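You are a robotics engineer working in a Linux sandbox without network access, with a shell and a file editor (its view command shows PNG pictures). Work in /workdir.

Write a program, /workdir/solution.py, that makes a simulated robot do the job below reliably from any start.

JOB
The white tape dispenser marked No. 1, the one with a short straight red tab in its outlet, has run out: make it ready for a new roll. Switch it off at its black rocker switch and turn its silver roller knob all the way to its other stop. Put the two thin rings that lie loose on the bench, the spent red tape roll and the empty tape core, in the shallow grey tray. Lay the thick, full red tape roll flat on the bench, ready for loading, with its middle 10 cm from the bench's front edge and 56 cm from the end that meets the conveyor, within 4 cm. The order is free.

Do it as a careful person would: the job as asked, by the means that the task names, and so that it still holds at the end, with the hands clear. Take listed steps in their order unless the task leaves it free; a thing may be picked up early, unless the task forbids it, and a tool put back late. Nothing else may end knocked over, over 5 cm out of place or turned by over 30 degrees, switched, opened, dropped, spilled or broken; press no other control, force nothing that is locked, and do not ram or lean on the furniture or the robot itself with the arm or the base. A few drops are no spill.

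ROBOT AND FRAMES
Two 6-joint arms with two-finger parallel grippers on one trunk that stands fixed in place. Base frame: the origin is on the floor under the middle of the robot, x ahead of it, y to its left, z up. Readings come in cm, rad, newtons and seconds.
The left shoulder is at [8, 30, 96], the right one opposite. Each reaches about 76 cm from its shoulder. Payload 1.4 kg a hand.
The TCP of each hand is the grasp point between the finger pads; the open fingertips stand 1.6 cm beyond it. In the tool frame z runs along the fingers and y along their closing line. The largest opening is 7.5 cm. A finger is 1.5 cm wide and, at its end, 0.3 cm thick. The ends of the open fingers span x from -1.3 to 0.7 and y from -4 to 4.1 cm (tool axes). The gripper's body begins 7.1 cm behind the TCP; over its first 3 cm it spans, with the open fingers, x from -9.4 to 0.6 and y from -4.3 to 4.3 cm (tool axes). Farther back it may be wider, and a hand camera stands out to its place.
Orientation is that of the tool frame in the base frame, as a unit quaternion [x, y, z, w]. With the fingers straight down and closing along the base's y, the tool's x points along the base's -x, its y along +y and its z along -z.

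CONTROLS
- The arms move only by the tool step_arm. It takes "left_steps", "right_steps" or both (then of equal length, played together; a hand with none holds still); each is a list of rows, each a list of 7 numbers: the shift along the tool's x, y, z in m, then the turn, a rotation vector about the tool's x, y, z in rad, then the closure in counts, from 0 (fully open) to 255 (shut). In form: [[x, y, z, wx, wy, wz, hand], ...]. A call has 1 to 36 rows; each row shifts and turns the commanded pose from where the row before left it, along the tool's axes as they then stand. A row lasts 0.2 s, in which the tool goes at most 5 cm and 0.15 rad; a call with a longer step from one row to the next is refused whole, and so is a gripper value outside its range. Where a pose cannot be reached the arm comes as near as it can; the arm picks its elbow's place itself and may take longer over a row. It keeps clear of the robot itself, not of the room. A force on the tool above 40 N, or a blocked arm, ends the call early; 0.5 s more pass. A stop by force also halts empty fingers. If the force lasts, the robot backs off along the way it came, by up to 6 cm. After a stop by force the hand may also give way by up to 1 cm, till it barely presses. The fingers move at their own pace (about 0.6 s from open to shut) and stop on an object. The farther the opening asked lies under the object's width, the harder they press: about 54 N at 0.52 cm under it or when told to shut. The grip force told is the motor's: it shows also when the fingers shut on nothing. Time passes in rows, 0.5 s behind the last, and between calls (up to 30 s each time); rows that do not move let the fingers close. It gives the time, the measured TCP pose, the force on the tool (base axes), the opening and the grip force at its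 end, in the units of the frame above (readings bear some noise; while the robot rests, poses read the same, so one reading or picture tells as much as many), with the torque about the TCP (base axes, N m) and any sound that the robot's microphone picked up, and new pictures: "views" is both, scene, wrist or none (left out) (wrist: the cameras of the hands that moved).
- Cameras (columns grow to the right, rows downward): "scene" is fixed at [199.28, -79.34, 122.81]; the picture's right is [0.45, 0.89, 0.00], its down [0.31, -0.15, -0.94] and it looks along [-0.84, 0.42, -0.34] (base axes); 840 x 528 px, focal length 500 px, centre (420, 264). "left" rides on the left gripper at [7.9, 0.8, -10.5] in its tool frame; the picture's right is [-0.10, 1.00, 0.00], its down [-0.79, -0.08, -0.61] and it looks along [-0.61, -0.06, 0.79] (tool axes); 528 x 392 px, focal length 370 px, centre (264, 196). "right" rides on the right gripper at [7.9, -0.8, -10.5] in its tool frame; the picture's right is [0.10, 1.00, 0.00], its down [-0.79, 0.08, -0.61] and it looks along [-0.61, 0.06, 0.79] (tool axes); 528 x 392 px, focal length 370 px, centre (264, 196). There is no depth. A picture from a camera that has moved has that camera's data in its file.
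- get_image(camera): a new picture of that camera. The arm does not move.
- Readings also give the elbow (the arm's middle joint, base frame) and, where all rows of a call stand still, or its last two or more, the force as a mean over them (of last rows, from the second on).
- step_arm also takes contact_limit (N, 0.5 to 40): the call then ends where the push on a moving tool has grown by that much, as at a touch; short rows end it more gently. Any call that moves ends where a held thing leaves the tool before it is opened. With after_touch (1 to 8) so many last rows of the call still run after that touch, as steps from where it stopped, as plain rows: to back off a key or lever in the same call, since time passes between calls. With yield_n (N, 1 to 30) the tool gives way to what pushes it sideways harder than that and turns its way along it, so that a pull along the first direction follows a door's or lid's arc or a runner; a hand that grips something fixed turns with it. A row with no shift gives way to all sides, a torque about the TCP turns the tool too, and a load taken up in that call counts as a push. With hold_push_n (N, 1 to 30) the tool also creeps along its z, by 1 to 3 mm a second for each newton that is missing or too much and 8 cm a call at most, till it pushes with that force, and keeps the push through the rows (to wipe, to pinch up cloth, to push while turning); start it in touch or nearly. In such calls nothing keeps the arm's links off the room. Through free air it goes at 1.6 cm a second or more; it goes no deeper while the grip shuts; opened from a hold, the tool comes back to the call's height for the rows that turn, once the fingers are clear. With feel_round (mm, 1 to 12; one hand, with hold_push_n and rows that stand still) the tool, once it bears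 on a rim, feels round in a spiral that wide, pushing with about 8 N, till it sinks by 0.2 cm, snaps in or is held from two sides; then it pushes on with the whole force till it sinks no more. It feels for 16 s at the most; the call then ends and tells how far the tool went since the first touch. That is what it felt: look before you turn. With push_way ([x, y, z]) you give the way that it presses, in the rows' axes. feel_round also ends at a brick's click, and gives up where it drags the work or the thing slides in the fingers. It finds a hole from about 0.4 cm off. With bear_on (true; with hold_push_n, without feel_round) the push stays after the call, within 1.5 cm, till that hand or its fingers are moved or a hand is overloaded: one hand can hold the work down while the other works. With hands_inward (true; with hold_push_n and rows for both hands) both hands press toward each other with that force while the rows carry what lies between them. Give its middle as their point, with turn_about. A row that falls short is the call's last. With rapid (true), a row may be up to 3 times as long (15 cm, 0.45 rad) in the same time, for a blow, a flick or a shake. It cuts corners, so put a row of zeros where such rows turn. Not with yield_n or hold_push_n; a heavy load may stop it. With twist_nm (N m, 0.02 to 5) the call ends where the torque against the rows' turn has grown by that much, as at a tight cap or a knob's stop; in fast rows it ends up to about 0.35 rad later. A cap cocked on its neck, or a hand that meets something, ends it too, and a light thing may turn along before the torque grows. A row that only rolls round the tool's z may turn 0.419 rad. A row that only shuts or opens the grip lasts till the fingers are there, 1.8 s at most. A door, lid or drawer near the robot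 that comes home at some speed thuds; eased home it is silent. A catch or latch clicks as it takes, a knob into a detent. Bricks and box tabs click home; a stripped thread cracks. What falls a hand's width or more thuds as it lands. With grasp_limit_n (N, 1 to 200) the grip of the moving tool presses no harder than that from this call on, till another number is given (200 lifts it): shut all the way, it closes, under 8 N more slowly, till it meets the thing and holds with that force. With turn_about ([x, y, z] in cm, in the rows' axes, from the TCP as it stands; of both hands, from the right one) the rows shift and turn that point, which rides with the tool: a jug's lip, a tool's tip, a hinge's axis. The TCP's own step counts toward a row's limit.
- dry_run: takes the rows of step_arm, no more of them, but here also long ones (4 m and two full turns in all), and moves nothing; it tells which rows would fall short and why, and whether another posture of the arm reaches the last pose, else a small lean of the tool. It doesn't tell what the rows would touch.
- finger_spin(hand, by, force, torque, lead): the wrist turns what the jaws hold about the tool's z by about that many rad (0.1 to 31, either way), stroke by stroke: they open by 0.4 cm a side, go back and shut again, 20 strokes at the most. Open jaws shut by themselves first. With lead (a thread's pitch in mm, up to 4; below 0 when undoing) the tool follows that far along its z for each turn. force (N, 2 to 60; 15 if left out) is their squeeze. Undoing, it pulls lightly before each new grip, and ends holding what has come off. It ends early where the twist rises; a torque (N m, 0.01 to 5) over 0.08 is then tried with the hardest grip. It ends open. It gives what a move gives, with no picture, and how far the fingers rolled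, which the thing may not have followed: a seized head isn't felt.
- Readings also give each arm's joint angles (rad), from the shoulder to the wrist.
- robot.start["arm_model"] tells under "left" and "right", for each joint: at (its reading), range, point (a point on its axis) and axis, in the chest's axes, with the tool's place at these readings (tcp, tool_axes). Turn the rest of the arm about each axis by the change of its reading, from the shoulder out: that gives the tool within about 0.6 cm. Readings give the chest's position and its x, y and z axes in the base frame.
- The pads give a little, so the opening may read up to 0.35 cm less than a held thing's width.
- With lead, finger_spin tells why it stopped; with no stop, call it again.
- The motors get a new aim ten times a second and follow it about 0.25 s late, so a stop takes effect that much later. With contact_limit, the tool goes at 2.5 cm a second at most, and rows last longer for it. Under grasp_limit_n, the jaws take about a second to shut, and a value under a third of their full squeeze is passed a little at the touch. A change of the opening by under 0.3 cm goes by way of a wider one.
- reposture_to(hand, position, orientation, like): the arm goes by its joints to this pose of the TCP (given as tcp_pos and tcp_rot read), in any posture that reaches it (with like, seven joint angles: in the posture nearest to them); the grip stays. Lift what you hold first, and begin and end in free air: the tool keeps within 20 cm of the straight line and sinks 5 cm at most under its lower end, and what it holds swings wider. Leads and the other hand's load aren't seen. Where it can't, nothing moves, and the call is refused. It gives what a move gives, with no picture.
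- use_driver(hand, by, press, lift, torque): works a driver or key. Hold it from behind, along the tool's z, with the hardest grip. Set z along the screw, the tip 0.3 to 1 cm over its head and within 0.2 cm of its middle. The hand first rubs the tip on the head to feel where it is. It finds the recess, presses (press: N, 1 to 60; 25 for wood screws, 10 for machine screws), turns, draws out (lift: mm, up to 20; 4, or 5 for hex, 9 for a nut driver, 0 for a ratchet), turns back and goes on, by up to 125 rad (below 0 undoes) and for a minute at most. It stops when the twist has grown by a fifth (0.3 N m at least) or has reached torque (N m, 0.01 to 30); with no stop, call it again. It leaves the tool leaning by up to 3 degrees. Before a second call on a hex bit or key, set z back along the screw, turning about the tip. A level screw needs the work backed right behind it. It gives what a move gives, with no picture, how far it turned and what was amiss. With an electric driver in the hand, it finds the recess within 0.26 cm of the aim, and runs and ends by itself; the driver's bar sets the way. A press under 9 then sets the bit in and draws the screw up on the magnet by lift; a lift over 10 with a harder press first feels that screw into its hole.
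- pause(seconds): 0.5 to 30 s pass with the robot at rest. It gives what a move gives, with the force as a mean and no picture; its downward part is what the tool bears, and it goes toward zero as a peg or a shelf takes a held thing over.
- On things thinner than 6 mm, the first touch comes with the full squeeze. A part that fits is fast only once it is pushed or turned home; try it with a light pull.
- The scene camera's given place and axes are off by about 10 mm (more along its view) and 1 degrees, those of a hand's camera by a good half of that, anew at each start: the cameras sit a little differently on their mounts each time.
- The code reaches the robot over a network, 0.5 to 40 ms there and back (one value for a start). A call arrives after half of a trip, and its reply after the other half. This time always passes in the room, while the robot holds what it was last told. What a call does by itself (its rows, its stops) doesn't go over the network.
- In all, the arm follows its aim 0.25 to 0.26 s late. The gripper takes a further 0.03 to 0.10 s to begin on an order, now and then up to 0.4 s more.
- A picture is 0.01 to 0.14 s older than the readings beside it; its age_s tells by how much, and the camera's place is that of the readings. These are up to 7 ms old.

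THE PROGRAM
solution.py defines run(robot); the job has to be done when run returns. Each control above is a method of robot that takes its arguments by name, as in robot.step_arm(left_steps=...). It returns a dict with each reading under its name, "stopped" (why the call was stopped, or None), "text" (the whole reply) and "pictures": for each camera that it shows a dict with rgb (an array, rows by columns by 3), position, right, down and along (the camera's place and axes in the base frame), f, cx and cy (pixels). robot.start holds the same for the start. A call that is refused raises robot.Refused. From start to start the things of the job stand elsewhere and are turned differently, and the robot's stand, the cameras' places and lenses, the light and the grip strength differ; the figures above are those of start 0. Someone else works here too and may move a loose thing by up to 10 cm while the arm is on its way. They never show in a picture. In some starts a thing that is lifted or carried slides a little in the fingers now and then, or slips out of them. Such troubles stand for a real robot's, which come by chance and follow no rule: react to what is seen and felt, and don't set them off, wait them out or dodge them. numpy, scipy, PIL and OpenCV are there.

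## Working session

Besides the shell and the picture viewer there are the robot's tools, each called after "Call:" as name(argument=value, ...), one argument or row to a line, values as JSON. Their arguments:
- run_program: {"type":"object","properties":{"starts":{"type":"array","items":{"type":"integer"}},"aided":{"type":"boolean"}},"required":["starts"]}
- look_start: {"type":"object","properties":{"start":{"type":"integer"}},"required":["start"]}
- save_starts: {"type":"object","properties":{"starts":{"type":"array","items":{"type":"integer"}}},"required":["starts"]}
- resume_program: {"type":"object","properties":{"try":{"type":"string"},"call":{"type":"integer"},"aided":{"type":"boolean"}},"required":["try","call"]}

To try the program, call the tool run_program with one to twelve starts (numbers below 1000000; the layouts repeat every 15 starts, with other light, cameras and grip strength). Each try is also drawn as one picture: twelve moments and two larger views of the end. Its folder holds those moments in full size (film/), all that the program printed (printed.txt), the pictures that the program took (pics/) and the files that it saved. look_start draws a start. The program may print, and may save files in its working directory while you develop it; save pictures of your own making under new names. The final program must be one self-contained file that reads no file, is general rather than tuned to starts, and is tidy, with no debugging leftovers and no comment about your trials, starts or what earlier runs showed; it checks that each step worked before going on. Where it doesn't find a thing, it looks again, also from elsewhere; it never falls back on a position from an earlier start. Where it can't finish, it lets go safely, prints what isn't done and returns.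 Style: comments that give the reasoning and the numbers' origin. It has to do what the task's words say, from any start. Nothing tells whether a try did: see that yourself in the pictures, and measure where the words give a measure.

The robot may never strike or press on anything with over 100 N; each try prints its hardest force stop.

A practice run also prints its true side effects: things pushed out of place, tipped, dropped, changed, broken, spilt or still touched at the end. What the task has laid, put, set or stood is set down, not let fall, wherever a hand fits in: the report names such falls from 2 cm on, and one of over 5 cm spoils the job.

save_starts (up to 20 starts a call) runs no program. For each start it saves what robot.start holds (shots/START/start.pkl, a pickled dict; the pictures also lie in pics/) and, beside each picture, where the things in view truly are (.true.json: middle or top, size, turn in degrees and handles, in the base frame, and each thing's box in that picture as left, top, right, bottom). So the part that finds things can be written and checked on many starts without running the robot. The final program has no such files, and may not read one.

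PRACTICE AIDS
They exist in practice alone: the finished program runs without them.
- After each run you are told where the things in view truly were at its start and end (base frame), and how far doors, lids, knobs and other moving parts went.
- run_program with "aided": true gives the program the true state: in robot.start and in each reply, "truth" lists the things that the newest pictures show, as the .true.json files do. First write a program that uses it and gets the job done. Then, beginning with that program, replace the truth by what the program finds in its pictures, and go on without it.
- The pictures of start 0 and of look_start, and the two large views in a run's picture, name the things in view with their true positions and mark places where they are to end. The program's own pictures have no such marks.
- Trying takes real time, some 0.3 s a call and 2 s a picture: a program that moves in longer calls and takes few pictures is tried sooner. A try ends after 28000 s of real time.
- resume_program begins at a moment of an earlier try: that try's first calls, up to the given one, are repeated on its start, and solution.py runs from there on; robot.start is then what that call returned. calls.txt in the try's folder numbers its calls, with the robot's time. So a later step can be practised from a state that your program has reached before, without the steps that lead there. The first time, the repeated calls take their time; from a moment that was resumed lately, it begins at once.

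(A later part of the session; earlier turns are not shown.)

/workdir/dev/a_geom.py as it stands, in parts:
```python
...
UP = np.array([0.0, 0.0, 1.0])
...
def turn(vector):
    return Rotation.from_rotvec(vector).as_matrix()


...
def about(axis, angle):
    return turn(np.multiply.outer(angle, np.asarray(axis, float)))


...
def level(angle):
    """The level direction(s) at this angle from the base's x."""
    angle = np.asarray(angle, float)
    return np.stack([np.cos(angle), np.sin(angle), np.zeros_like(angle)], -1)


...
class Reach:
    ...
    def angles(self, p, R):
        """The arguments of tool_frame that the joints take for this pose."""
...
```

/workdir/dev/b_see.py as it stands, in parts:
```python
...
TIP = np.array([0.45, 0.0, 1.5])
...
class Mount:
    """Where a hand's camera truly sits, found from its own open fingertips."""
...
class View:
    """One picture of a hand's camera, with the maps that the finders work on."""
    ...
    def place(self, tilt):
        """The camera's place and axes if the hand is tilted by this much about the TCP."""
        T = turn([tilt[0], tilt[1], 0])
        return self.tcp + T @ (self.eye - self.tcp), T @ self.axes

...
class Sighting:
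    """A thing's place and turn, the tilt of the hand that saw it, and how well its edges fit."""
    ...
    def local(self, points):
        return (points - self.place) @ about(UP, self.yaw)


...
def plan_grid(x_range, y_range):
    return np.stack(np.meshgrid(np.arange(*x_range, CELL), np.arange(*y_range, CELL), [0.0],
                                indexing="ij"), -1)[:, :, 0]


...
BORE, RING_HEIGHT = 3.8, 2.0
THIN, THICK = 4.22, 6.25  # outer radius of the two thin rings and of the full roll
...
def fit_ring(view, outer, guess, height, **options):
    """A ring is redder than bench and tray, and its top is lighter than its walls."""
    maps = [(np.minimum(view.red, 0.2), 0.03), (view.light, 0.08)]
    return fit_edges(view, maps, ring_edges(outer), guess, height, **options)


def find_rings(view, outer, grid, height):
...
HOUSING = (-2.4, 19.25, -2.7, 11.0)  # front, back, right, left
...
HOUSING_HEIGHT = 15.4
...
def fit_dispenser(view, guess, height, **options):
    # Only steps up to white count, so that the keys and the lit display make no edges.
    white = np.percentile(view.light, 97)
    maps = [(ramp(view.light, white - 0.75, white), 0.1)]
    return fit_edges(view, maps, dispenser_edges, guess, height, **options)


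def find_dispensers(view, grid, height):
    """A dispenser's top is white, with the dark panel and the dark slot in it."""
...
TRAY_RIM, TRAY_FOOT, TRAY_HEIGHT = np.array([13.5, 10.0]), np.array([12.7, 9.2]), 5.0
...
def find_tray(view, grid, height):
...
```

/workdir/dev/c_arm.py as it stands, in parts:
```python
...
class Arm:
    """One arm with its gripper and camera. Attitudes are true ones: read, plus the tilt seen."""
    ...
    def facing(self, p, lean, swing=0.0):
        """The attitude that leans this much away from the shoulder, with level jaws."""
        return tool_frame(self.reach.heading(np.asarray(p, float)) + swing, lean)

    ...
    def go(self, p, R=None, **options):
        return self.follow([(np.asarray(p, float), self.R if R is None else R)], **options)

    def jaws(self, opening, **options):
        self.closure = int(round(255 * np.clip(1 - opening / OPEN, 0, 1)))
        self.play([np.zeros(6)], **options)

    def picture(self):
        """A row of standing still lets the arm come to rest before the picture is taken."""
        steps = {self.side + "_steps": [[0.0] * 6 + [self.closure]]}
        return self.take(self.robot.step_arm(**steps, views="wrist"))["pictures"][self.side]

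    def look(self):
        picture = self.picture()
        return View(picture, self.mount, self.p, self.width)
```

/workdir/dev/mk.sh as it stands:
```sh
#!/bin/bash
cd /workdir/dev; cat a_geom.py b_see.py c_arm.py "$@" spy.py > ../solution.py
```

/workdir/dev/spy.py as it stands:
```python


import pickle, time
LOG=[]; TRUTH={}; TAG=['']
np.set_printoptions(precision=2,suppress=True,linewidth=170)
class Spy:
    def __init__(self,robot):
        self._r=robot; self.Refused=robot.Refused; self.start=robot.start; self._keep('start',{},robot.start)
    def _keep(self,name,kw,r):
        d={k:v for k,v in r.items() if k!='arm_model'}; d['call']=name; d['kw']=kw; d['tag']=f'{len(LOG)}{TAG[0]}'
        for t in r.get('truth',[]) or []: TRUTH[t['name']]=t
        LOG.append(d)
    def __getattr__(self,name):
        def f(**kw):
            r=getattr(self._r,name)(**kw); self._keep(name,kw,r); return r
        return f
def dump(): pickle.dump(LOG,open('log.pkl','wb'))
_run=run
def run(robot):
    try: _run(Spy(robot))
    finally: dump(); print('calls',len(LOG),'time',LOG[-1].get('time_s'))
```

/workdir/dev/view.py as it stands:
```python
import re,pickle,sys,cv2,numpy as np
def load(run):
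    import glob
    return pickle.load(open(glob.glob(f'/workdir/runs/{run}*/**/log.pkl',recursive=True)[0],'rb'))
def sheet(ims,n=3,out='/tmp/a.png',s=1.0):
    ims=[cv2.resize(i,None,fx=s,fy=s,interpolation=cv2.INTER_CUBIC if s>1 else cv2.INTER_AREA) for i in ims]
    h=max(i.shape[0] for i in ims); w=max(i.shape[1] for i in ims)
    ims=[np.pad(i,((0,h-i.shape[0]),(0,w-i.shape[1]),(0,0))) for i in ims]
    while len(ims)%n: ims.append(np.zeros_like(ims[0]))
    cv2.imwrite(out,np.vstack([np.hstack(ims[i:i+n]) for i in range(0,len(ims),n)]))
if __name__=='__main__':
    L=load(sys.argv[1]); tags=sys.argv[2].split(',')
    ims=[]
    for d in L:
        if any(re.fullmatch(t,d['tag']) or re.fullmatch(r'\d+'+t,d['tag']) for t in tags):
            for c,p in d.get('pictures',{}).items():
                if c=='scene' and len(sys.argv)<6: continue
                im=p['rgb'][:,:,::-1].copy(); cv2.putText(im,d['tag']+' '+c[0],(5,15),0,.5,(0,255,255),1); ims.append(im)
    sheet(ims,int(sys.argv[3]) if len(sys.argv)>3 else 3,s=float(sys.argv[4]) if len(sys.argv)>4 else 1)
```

View /tmp/a.png

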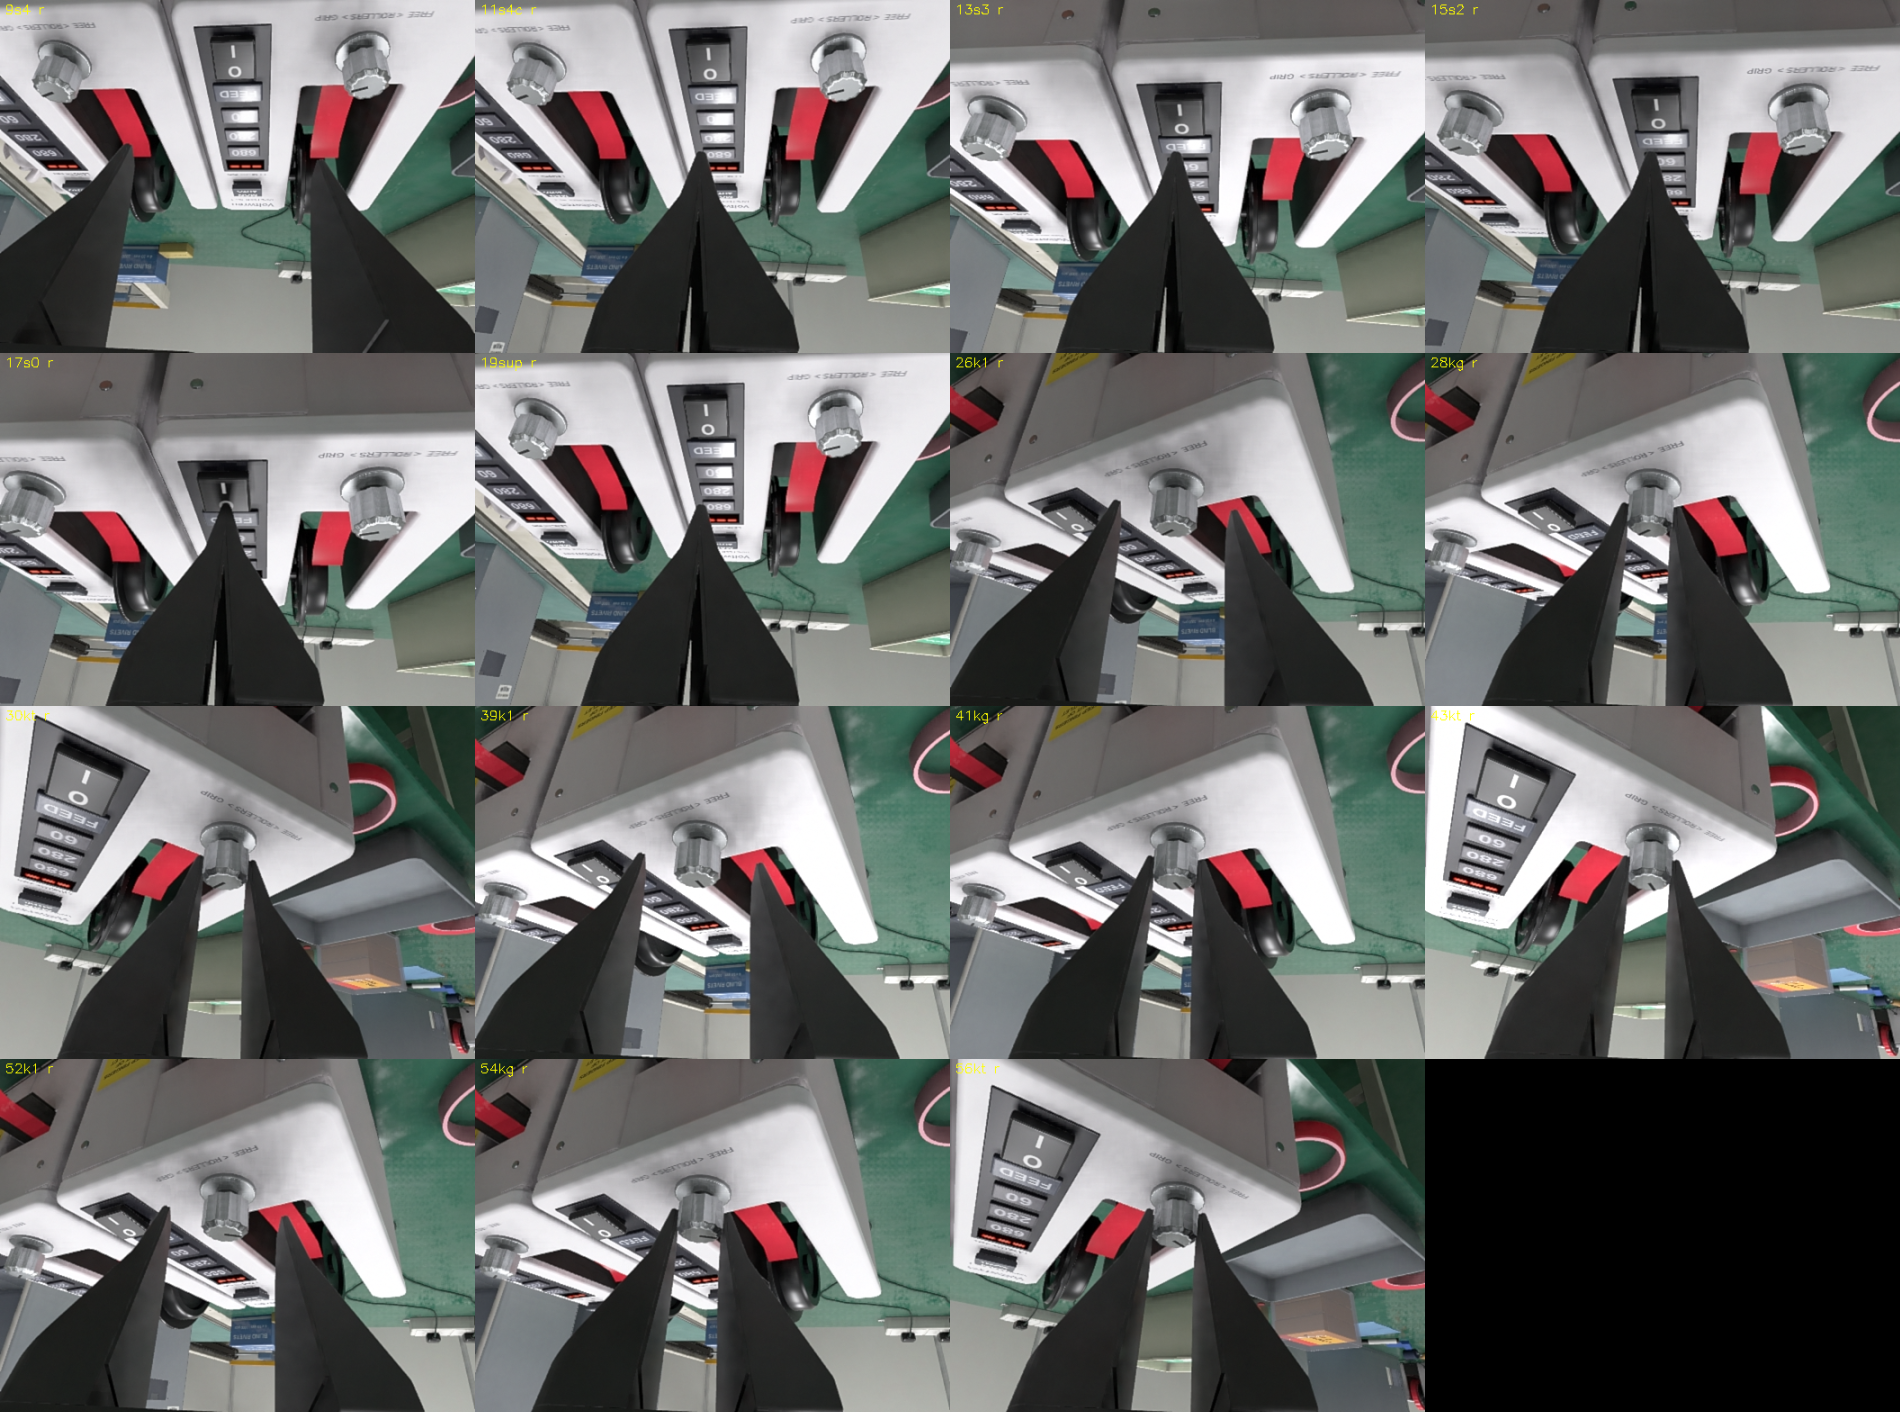

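```bash
cd /workdir/dev
cat > d_plan.py <<'E'


# ----------------------------------------------------------------------------------------------
# Planning. The rings are wider than the jaws open, so they are pinched by their wall, one finger
# in the bore. The things lie near the end of the arms' reach and close to each other, so the
# place on the wall and the hand's attitude are searched for.
# ----------------------------------------------------------------------------------------------

# The hand as balls (tool x, y, z, radius), from the robot's description and its pictures. A
# finger's y counts from its pad. The body's balls are rail, camera, bracket, motor and wrist.
FINGER_BALLS = np.array([(0.3, 0.15, 1.4, 0.2), (-0.3, 0.3, 0, 0.6), (-1.3, 0.6, -1.8, 0.9),
                         (-1.5, 1.2, -3.8, 1.2), (-4, 1.2, -3.8, 1.2), (-1, 1.8, -6, 1.4),
                         (-7, 1.8, -6, 1.4)])
BODY_BALLS = np.array([(-8.4, 3.3, -8.3, 1.3), (-8.4, -3.3, -8.3, 1.3), (-0.4, 3.3, -8.3, 1.3),
                       (-0.4, -3.3, -8.3, 1.3), (8.6, 0, -11.4, 2.6), (4, 0, -12.5, 1),
                       (-4.4, 0, -12, 3.2), (-4.4, 0, -17, 3.5), (-4.4, 0, -23, 5)])


def hand_balls(opening):
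    finger = FINGER_BALLS + [0, opening / 2, 0, 0]
    return np.vstack([finger, finger * [1, -1, 1, 1], BODY_BALLS])


def box(thing, low, high):
    """The distance to a box that is given in a thing's own axes."""
    middle, half = np.add(low, high) / 2, np.subtract(high, low) / 2

    def distance(points):
        beyond = np.abs(thing.local(points) - middle) - half
        return np.linalg.norm(np.maximum(beyond, 0), axis=-1) + np.minimum(beyond.max(-1), 0)
    return distance


def disc(place, radius):
    def distance(points):
        out = np.linalg.norm((points - place)[..., :2], axis=-1) - radius
        up = points[..., 2] - place[2] - RING_HEIGHT
        return np.hypot(np.maximum(out, 0), np.maximum(up, 0)) + np.minimum(np.maximum(out, up), 0)
    return distance


def dispenser_solids(dispenser):
    """The housing, the knob, and the sticky tape that stands 8.5 cm out of the outlet."""
    _, back, right, left = HOUSING
    return [box(dispenser, (-3.7, right, -HOUSING_HEIGHT), (back, left, 0)),
            box(dispenser, (-0.9, 4.5, 0), (1.7, 7.1, 2.4)),
            box(dispenser, (-9.5, 4.3, -HOUSING_HEIGHT), (-3.7, 7.3, -6.5))]


def tray_solids(tray):
    (x, y), (a, b) = TRAY_RIM, TRAY_FOOT - 0.2
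    return [box(tray, (*low, 0), (*high, TRAY_HEIGHT)) for low, high in
            (((a, -y), (x, y)), ((-x, -y), (-a, y)), ((-x, b), (x, y)), ((-x, -y), (x, -b)))]


def clearance(p, R, balls, solids, floor):
    """The least gap between the balls and the solids, for each pose; the tips may touch down."""
    points = p[..., None, :] + np.einsum("...ij,kj->...ki", R, balls[:, :3])
    gaps = np.where(balls[:, 2] < -3, points[..., 2] - floor, np.inf)
    for solid in solids:
        gaps = np.minimum(gaps, solid(points))
    return (gaps - balls[:, 3]).min(-1)


class Pinch:
    """A hand's pose at a ring's wall.

    azimuth is the place on the wall and flip tells which finger is in the bore. pitch turns the
    hand about its closing line; it must be the same at picking and placing for the ring to come
    down flat. slant points the fingers toward the ring's middle, which gains reach but tips the
    ring up by as much. All may be arrays.
    """

    def __init__(self, azimuth, flip, pitch, slant):
        self.azimuth, self.flip, self.pitch, self.slant = azimuth, flip, pitch, slant
        self.out = level(azimuth)
        closing = self.out * np.expand_dims(flip, -1)
        upright = np.stack([np.cross(closing, -UP), closing, 0 * closing - UP], -1)
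        self.R = (turn(np.cross(UP, self.out) * np.expand_dims(slant, -1)) @ upright
                  @ about([0, -1, 0], pitch))

    def one(self, index):
        return Pinch(self.azimuth[index], self.flip[index], self.pitch[index], self.slant[index])

    def tcp(self, place, outer, opening):
        """The TCP at which the lower fingertip just meets what the ring lies on."""
        rise = 0.1 + opening / 2 * np.abs(np.sin(self.slant))
        return (place + self.out * (BORE + outer) / 2 + np.multiply.outer(rise, UP)
                - self.R @ TIP)


def pinches(pitches):
    grid = np.meshgrid(np.radians(np.arange(0, 360, 10)), [-1, 1], pitches,
                       np.radians([0, 7, 14, 21, 28]))
    return Pinch(*(axis.ravel() for axis in grid))


# The fingers slant 30 degrees in the hand, so at this pitch they stand upright.
PITCHES = np.radians([0, 10, 20, 30, 40])
HOVER = 7.0  # cm back along the fingers, from where the last move to a thing begins


def pinch_costs(arm, ways, place, outer, opening, solids):
    """Gaps under 2.5 cm, reach to spare under 3 cm and slant all cost; inf where it won't do."""
    p = ways.tcp(place, outer, opening)
    back = p - HOVER * ways.R[..., 2]
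    room = np.minimum(arm.room(p, ways.R), arm.room(back, ways.R))
    costs = np.full(len(p), np.inf)
    ok = room > 0.7
    gap = np.min([clearance(q[ok], ways.R[ok], hand_balls(opening), solids, place[2])
                  for q in (p, (p + back) / 2, back)], 0)
    # A wrist rolled far round sees the bench badly, which counts a little.
    roll = arm.reach.angles(p[ok], ways.R[ok])[:, 3]
    costs[ok] = np.where(gap > 0.6, np.maximum(2.5 - gap, 0) ** 2
                         + 0.3 * np.maximum(3 - room[ok], 0) ** 2 + (ways.slant[ok] / 0.25) ** 2
                         + (ways.pitch[ok] - 0.5) ** 2 + 0.1 * roll ** 2, np.inf)
    return costs
E
cat > e4.py <<'E'

rad=np.radians
def state():
    return [TRUTH.get('first dispenser '+n,{}).get('now') for n in ('power switch','roller knob','feed key')]
def tr(n):
    t=TRUTH[n]; return t['centre'],t['tilt']
def run(robot):
    A=Arm(robot,'right')
    pics=[robot.start['pictures']['right']]
    A.go([min(A.p[0],30),A.p[1],102],A.facing(A.p,rad(18)))
    p=np.array([29,-31,105.]); A.go(p,A.facing(p,rad(20))); pics.append(A.picture())
    p=np.array([36,-28,109.]); A.go(p,A.facing(p,rad(28))); pics.append(A.picture())
    A.mount=Mount('right',pics)
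    v=View(pics[-1],A.mount,A.p,A.width)
    H=(93.4,0.5)
    ds=find_dispensers(v,plan_grid((30,85),(-65,5)),H)
    D=max(ds,key=lambda d:d.place[1]); A.tilt=D.tilt.copy()
    def refit(tag):
        nonlocal D
        TAG[0]=tag
        v=A.look(); g=Sighting([*D.state[:4],*A.tilt]); n=fit_dispenser(v,g,H)
        if n.fit>.6: D=n; A.tilt=D.tilt.copy()
        print(tag,round(n.fit,2),'tip',D.local(A.p+A.R@TIP),'f',A.force,state())
    def tip(local,R,**k):
        p=D.at(local)-R@TIP; return A.go(p,R,**k)
    R=A.facing(D.place,rad(24))
    tip([-1,0,8],R); refit('s8'); A.jaws(0)
    tip([0.6,0,4.5],R); refit('s4')
    tip([0.6,0,2.5],R,step=1); refit('s3')
    tip([0.6,0,1.2],R,step=1); refit('s2')
    tip([0.6,0,0.1],R,step=.3,contact_limit=15); refit('s0')
    for i in range(5):
        A.go(A.p-[0,0,.3],step=.3,contact_limit=15); print([ (k,v) for k,v in LOG[-1].items() if 'sound' in k]); refit('s0')
        if state()[0]<0: break
    tip([0.6,0,4.5],R); refit('sup'); A.jaws(7.5); refit('sup')
    p=np.array([30,-31,103.]); A.go(p,A.facing(p,rad(20)))
    A=Arm(robot,'left'); pics=[robot.start['pictures']['left']]
    p=np.array([34,30,100.]); A.go(p,A.facing(p,rad(12)))
    vs=[]
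    for p,l in (([38,32,102.],15),([42,14,103.],20)):
        A.go(p,A.facing(p,rad(l))); pics.append(A.picture()); vs.append((pics[-1],A.p))
    A.mount=Mount('left',pics); vs=[View(a,A.mount,b,7.5) for a,b in vs]
    G=plan_grid((35,85),(-25,55)); Z=(78,.5)
    tray=find_tray(vs[1],G,Z)[0]; A.tilt=tray.tilt.copy()
    rings=sorted([r for r in find_rings(vs[1],THIN,G,Z) if r.fit>.75],key=lambda r:r.place[0])
    roll=find_rings(vs[0],THICK,G,Z)[0]
    fixed=sum([dispenser_solids(d) for d in ds],[])+tray_solids(tray)
    items=[[rings[0],THIN,'spent tape roll',tray.at([0,0,0])+[-6,-4,.2]],[rings[1],THIN,'empty tape core',tray.at([0,0,0])+[-3,4.2,.2]],[roll,THICK,'tape roll',np.array([59,-9,78.])]]
    for it in items:
        ring,outer,name,goal=it
        solids=fixed+[disc(o[0].place,o[1]) for o in items if o is not it]
        w=outer-BORE+2.8; w2=outer-BORE+1.2
        best=[]
        for pitch in PITCHES:
            W=pinches([pitch]); a=pinch_costs(A,W,ring.place,outer,w,solids); b=pinch_costs(A,W,goal,outer,w2,solids)
            best.append((a.min()+b.min(),W.one(a.argmin()),W.one(b.argmin()),a.min(),b.min()))
        c,P,Q,ca,cb=min(best,key=lambda b:b[0])
        print(name,ca,cb,[np.degrees([x.azimuth,x.flip/57.3,x.pitch,x.slant]) for x in (P,Q)])
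        def re(tag):
            nonlocal ring
            TAG[0]=tag; v=A.look(); n=fit_ring(v,outer,Sighting([*ring.state[:4],*A.tilt]),Z,reaches=(20,14,10,7,5,3,3),tilt_spread=.04)
            print(tag,n.state*[1,1,1,0,57,57],round(n.fit,2),round(n.seen,2),'tip',A.p+A.R@TIP,'f',A.force,'w',A.width,tr(name))
            if n.fit>.7: ring=n
        at=lambda back:P.tcp(ring.place,outer,w)-back*P.R[:,2]
        A.jaws(w+2)
        A.go(at(12)+[0,0,3],P.R); re('h12'); A.jaws(w)
        A.go(at(7),P.R); re('h7')
        A.go(at(3.5),P.R,step=1); re('h3')
        A.go(at(0)-[0,0,.3],P.R,step=.6,contact_limit=12); re('h0')
        A.jaws(0,grasp_limit_n=200); re('g')
        A.go(A.p-3*P.R[:,2],step=1); r0=ring; re('l3'); ring=r0
        A.go(A.p-4*P.R[:,2]+[0,0,3]); re('l7')
        q=Q.tcp(goal,outer,outer-BORE)
        A.go(q-7*Q.R[:,2]+[0,0,3],Q.R); ring=Sighting([*goal,0,0,0]); re('c')
        A.go(q+[0,0,2],Q.R,step=1.5); re('p2')
        A.go(q,Q.R,step=.5,contact_limit=10); re('p0')
        A.jaws(w2); re('o')
        A.go(A.p-3*Q.R[:,2]+[0,0,1],step=1); A.go(A.p-5*Q.R[:,2]+[0,0,4]); A.jaws(7.5); re('u')
        it[0]=ring
    p=np.array([34,20,100.]); A.go(p,A.facing(p,rad(12)))
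E
./mk.sh d_plan.py e4.py
```

```text
(no output)
```

Call:
run_program(
  starts=[0],
  aided=true,
)

```text
start 0: the program ran to its end; ended at 129 s after 115 calls; force stops 0; side effects: none; picture: runs/007_start0/film.png
truly, at the start (base frame, cm): first dispenser roller knob middle [50.8, -25.3, 94.6], turned to 70.0 degrees (shut -70.0, open 70.0); spent tape roll middle [54.4, -8.3, 79.0], turned -82.0 degrees; waste tray middle [65.0, 9.0, 80.5], turned -90.0 degrees; empty tape core middle [65.0, -9.0, 79.0], turned -90.0 degrees; tape roll middle [57.3, 29.6, 79.0], turned 97.0 degrees; bench dispenser corner top [103.0, -12.0, 78.0], turned -90.0 degrees; tape tab middle [46.1, -25.9, 85.9], its own corners [[43.0, -25.3, 85.6], [43.3, -27.3, 85.6], [49.2, -26.5, 86.0], [48.9, -24.5, 86.0]], 100% lying open; short tape strip middle [47.5, -39.9, 78.8], its own corners [[55.5, -37.9, 74.6], [55.7, -39.9, 74.6], [51.0, -40.5, 86.0], [50.8, -38.5, 86.0]], 56% lying open; second dispenser roller knob middle [52.6, -39.3, 94.6], turned to 70.0 degrees (shut -70.0, open 70.0); first tape dispenser middle [58.3, -25.9, 85.7], turned -82.0 degrees; tape scrap middle [50.5, -49.9, 78.0], its own corners [[48.3, -48.5, 78.1], [47.9, -50.2, 78.1], [52.7, -51.3, 78.0], [53.1, -49.5, 78.0]], 100% lying open; second tape dispenser middle [60.1, -39.9, 85.7], turned -82.0 degrees; first dispenser mode switch middle [64.8, -29.3, 93.9], turned to -7.0 degrees (shut -7.0, open 7.0); first dispenser reel hub middle [66.5, -23.8, 91.0], turned to 0.0 degrees (shut 0.0, open 360.0); cable clip box middle [76.5, 30.4, 86.4], turned -89.0 degrees; cable clip box middle [76.5, 30.6, 83.2], turned -91.0 degrees
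truly, at the end (base frame, cm): first dispenser power switch middle [51.2, -31.1, 93.9], turned to -7.0 degrees (shut -7.0, open 7.0); first dispenser roller knob middle [50.8, -25.3, 94.6], turned to 70.0 degrees (shut -70.0, open 70.0); spent tape roll middle [61.5, 12.2, 79.4], turned -68.0 degrees; waste tray middle [65.0, 9.0, 80.5], turned -90.0 degrees; empty tape core middle [65.0, -9.0, 79.0], turned -90.0 degrees; tape roll middle [49.9, -13.2, 79.0], turned 36.0 degrees; bench dispenser corner top [103.0, -12.0, 78.0], turned -90.0 degrees; tape tab middle [46.1, -25.9, 85.9], its own corners [[43.0, -25.3, 85.6], [43.3, -27.3, 85.6], [49.2, -26.5, 86.0], [48.9, -24.5, 86.0]], 100% lying open; second dispenser roller knob middle [52.6, -39.3, 94.6], turned to 70.0 degrees (shut -70.0, open 70.0); first dispenser feed key middle [53.7, -30.7, 93.6], slid to -0.0 (shut 0.0, open 0.2); first dispenser tab length key middle [55.6, -30.5, 93.6], slid to -0.0 (shut 0.0, open 0.2); first dispenser short length key middle [57.5, -30.2, 93.6], slid to -0.0 (shut 0.0, open 0.2); first dispenser long length key middle [59.4, -30.0, 93.6], slid to -0.0 (shut 0.0, open 0.2); short tape strip middle [47.5, -39.9, 78.8], its own corners [[55.5, -37.9, 74.6], [55.7, -39.9, 74.6], [51.0, -40.5, 86.0], [50.8, -38.5, 86.0]], 56% lying open; first tape dispenser middle [58.3, -25.9, 85.7], turned -82.0 degrees; second dispenser long length key middle [61.2, -44.0, 93.6], slid to -0.0 (shut 0.0, open 0.2)
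truly, parts that move: first dispenser roller knob turns from -70 (shut) to 70 (open) degrees: 70 at the start, 70 to 70 on the way, 70 at the end; second dispenser roller knob turns from -70 (shut) to 70 (open) degrees: 70 at the start, 70 to 70 on the way, 70 at the end; first dispenser mode switch turns from -7 (shut) to 7 (open) degrees: -7 at the start, -7 to -7 on the way, -7 at the end; first dispenser reel hub turns from 0 (shut) to 360 (open) degrees: 0 at the start, 0 to 0 on the way, 0 at the end; first dispenser power switch turns from -7 (shut) to 7 (open) degrees: 7 at the start, -7 to 7 on the way, -7 at the end; first dispenser feed key slides from 0 (shut) to 2 (open) mm: -0 at the start, -0 to -0 on the way, -0 at the end; first dispenser tab length key slides from 0 (shut) to 2 (open) mm: -0 at the start, -0 to -0 on the way, -0 at the end; first dispenser short length key slides from 0 (shut) to 2 (open) mm: -0 at the start, -0 to -0 on the way, -0 at the end
opped in row 16 (left hand): the force on the tool changed by as much as was asked; the commanded pose now lies on the row's line, as far along as the tool got [58.15 10.12 84.69] [-0.8  0.6 -1. ]
p0 [61.87 11.93 78.46 -0.   -1.66 -1.02] 0.86 0.87 tip [58.4  10.36 83.17] f [-1.1  1.1 -0.2] w 0.01 ([65.0, -9.0, 79.0], 0)
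o [61.85 11.92 78.45 -0.   -1.62 -1.02] 0.92 0.88 tip [58.35 10.36 82.89] f [0.8 0.  0.2] w 1.59 ([65.0, -9.0, 79.0], 0)
   room -0.08663931924326818
   room -2.2669228002629325
u [61.64 12.   78.22 -0.   -1.66 -1.27] 0.93 0.7 tip [57.77 10.44 87.99] f [-2.8  1.1 -0.4] w 7.49 ([65.0, -9.0, 79.0], 0)
tape roll 0.16701582778415291 0.9539391512373531 [array([90.,  1., 40.,  0.]), array([210.,  -1.,  40.,   7.])]
   room -0.001570096318893377
h12 [56.59 29.79 77.98  0.   -1.14 -0.25] 0.83 0.77 tip [49.6  33.96 90.17] f [ 3.8 -0.7  1. ] w 7.49 ([57.3, 29.6, 79.0], 0)
h7 [57.14 29.78 77.74  0.   -1.12 -0.81] 0.83 0.94 tip [52.53 34.64 84.23] f [-0.3 -0.8  2.1] w 5.2 ([57.3, 29.6, 79.0], 0)
h3 [57.6  29.6  77.73  0.   -1.51 -1.76] 0.73 0.85 tip [54.19 34.76 79.97] f [-3.2 -0.5  1.4] w 5.2 ([57.3, 29.6, 79.0], 0)
h0 [57.72 29.37 77.71  0.   -1.82 -1.19] 0.62 0.59 tip [57.54 34.71 77.78] f [-4.4  1.   3.1] w 5.2 ([57.3, 29.6, 79.0], 0)
g [57.53 29.7  77.72  0.   -1.65 -1.5 ] 0.58 0.53 tip [57.66 34.66 77.85] f [-4.2 -0.5  1.7] w 2.54 ([57.2, 29.9, 79.0], 0)
l3 [54.35 29.9  77.94  0.    0.67 -1.86] 0.49 0.51 tip [55.18 34.53 78.33] f [ 4.7  0.1 -4.2] w 2.54 ([54.7, 29.6, 79.4], 2)
l7 [55.29 30.05 78.07  0.   -1.23 -1.14] 0.08 0.84 tip [52.79 34.46 84.65] f [ 4.3  0.4 -1.6] w 2.54 ([52.3, 29.5, 85.7], 2)
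c [57.84 -8.25 77.9   0.    0.39 -0.83] 0.13 0.63 tip [51.95 -7.14 87.12] f [-6.   5.7 -1.6] w 2.54 ([47.3, -9.4, 87.2], 8)
p2 [57.79 -7.37 78.02  0.   -0.94  0.29] 0.14 0.64 tip [ 54.8  -11.68  80.41] f [-6.9  6.6 -1.8] w 2.54 ([50.2, -13.7, 80.5], 8)
   stop: stopped in row 3 (left hand): the force on the tool changed by as much as was asked; the commanded pose now lies on the row's line, as far along as the tool got [ 53.99 -10.8   81.05] [-9.9  8.4 -1.9]
p0 [57.32 -9.15 78.13  0.   -0.93  0.26] 0.15 0.71 tip [ 54.45 -11.21  79.64] f [-5.3  5.  -0.8] w 2.54 ([49.8, -13.3, 79.7], 8)
o [58.13 -7.17 78.24  0.    0.72 -1.2 ] 0.19 0.6 tip [ 54.47 -11.15  79.61] f [-1.5  1.7 -0.5] w 3.64 ([49.9, -13.2, 79.0], 0)
u [58.89 -7.79 78.   -0.    0.09  0.03] 0.0 0.0 tip [51.39 -7.74 90.78] f [ 0.2 -0.3  0. ] w 7.52 ([49.9, -13.2, 79.0], 0)
calls 116 time 129.4
```

```bash
cd /workdir/dev; head -52 ../runs/007_start0/printed.txt | cut -c1-200; python view.py 007 sup,h7,h0,g,l3,l7,c,p2,p0,u 6 0.6
```

```text
s8 0.98 tip [-0.54  0.41  8.57] f [-5.9 -0.4 -3.5] [7.0, 70.0, -0.0]
s4 0.98 tip [0.74 0.01 5.07] f [-1.2  0.5  2.1] [7.0, 70.0, -0.0]
s3 0.95 tip [ 0.72 -0.    2.25] f [ 2.1 -0.1  2.5] [7.0, 70.0, -0.0]
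s2 0.92 tip [ 0.57 -0.01  0.51] f [ 4.4 -1.1  1.5] [6.8, 70.0, -0.0]
s0 0.92 tip [0.58 0.01 0.52] f [ 4.8 -0.3  3.8] [6.3, 70.0, -0.0]
[]
s0 0.93 tip [0.58 0.   0.52] f [5.9 0.4 6.6] [5.9, 70.0, -0.0]
[]
s0 0.92 tip [0.68 0.02 0.44] f [5.5 0.3 6.2] [-7.0, 70.0, -0.0]
sup 0.96 tip [ 0.36 -0.2   4.07] f [-6.1  0.2 -3.7] [-7.0, 70.0, -0.0]
sup 0.96 tip [ 0.34 -0.21  4.08] f [ 0.4 -0.7  0.8] [-7.0, 70.0, -0.0]
spent tape roll 0.16664138412601792 0.16656723446756053 [array([230.,  -1.,  40.,   0.]), array([70.,  1., 40.,  0.])]
h12 [54.83 -8.13 78.15  0.   -0.54 -1.25] 0.83 0.67 tip [45.95 -6.15 90.91] f [-1.1  2.7  1.2] w 5.2 ([54.4, -8.3, 79.0], 0)
h7 [54.75 -8.37 78.09  0.   -1.52 -0.75] 0.85 1.0 tip [48.51 -8.47 83.59] f [-3.4  3.4  0.3] w 3.19 ([54.4, -8.3, 79.0], 0)
h3 [54.97 -8.33 78.05  0.   -1.48 -0.74] 0.76 0.93 tip [ 50.44 -10.12  81.1 ] f [-5.8  4.   1.1] w 3.19 ([54.4, -8.3, 79.0], 0)
h0 [54.97 -8.33 78.04  0.   -1.29 -0.68] 0.73 0.66 tip [ 52.69 -11.74  78.14] f [-6.5  4.8 -0.4] w 3.19 ([54.4, -8.3, 79.0], 0)
g [54.84 -9.   77.99  0.    0.04  0.85] 0.36 0.66 tip [ 52.76 -11.71  78.14] f [-5.3  3.4  0.7] w 0.36 ([54.7, -8.5, 79.1], 1)
l3 [53.05 -7.88 78.63  0.   -1.43 -0.56] 0.52 0.64 tip [ 51.24 -10.31  78.73] f [ 5.4 -5.  -1.4] w 0.36 ([53.2, -7.1, 79.6], 2)
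l7 [54.58 -8.01 78.    0.    0.36 -0.31] 0.11 0.91 tip [49.35 -8.65 85.02] f [ 3.6 -4.2 -0.9] w 0.36 ([51.3, -5.5, 85.9], 2)
c [58.49  5.98 78.07  0.    0.44 -0.28] 0.0 0.0 tip [56.13 10.32 86.39] f [ 5.2 -1.9 -1.2] w 0.36 ([56.9, 14.0, 87.5], 1)
p2 [59.15  4.91 77.97  0.   -0.93 -0.88] 0.0 0.0 tip [60.35  8.71 81.16] f [-5.6  1.8  1. ] w 0.36 ([61.1, 12.4, 82.3], 1)
p0 [59.15  4.91 77.97  0.   -0.93 -0.88] 0.0 0.0 tip [60.9   8.46 78.61] f [0.2 0.1 2.8] w 0.36 ([61.7, 12.2, 79.8], 1)
o [59.15  4.91 77.97  0.   -0.93 -0.88] 0.0 0.0 tip [60.89  8.47 78.59] f [-0.6  0.   1.1] w 1.58 ([61.7, 12.2, 79.4], 0)
u [58.27  5.01 77.95  0.   -0.05  0.07] 0.0 0.0 tip [56.35 10.16 88.54] f [ 1.1 -0.8 -0.6] w 7.48 ([61.5, 12.2, 79.4], 0)
empty tape core inf 4.016528020015382 [array([ 0., -1.,  0.,  0.]), array([180.,  -1.,   0.,  14.])]
   room -22.38124199673061
h12 [64.44 -8.9  77.71  0.   -2.   -1.55] 0.97 0.65 tip [59.26  5.34 89.22] f [ 4.5 -2.3  0.7] w 5.18 ([65.0, -9.0, 79.0], 0)
   room -19.500658233666414
h7 [64.45 -8.82 78.02  0.   -1.44 -0.94] 0.97 0.55 tip [59.46  5.17 90.44] f [ 1.  -0.2  0.7] w 3.16 ([65.0, -9.0, 79.0], 0)
   room -18.894513571525906
h3 [64.55 -9.   77.99  0.   -1.69 -1.02] 0.97 0.55 tip [59.36  5.13 90.42] f [-2.1  1.4  0.7] w 3.16 ([65.0, -9.0, 79.0], 0)
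   room -18.55840773563726
h0 [64.55 -9.01 78.08  0.   -1.64 -0.89] 0.97 0.76 tip [58.95  5.24 88.32] f [ 2.1  0.  -2.5] w 3.16 ([65.0, -9.0, 79.0], 0)
g [64.49 -8.94 78.05  0.   -1.71 -0.95] 0.98 0.74 tip [59.06  5.22 88.59] f [-0.7  0.5 -1. ] w 0.01 ([65.0, -9.0, 79.0], 0)
   room -1.0406370006377728
l3 [64.31 -8.66 77.93  0.   -1.23 -1.05] 0.96 0.56 tip [59.24  5.13 90.39] f [-2.2  1.1  0.7] w 0.01 ([65.0, -9.0, 79.0], 0)
   room -2.9532262232950615
l7 [64.34 -8.68 77.94  0.   -1.34 -1.18] 0.97 0.46 tip [59.15  5.11 91.46] f [-2.3  0.2  1.3] w 0.01 ([65.0, -9.0, 79.0], 0)
   room -1.1843382128217144
c [61.67 12.24 78.22 -0.   -1.48 -1.42] 0.93 0.76 tip [58.08  6.1  89.16] f [ 2.6 -0.5 -0.7] w 0.01 ([65.0, -9.0, 79.0], 0)
   room -0.46979759880044014
p2 [61.93 12.15 78.33 -0.   -1.36 -1.15] 0.91 0.86 tip [57.9   6.7  88.13] f [ 0.6 -0.9 -1.3] w 0.01 ([65.0, -9.0, 79.0], 0)
   room -0.15448939862256594
   stop: stopped in row 16 (left hand): the force on the tool changed by as much as was asked; the commanded pose now lies on the row's line, as far along as the tool got [58.15 10.12 84.69] [-0.8  0.
p0 [61.87 11.93 78.46 -0.   -1.66 -1.02] 0.86 0.87 tip [58.4  10.36 83.17] f [-1.1  1.1 -0.2] w 0.01 ([65.0, -9.0, 79.0], 0)
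o [61.85 11.92 78.45 -0.   -1.62 -1.02] 0.92 0.88 tip [58.35 10.36 82.89] f [0.8 0.  0.2] w 1.59 ([65.0, -9.0, 79.0], 0)
   room -0.08663931924326818
   room -2.2669228002629325
u [61.64 12.   78.22 -0.   -1.66 -1.27] 0.93 0.7 tip [57.77 10.44 87.99] f [-2.8  1.1 -0.4] w 7.49 ([65.0, -9.0, 79.0], 0)
tape roll 0.16701582778415291 0.9539391512373531 [array([90.,  1., 40.,  0.]), array([210.,  -1.,  40.,   7.])]
   room -0.001570096318893377
h12 [56.59 29.79 77.98  0.   -1.14 -0.25] 0.83 0.77 tip [49.6  33.96 90.17] f [ 3.8 -0.7  1. ] w 7.49 ([57.3, 29.6, 79.0], 0)
```

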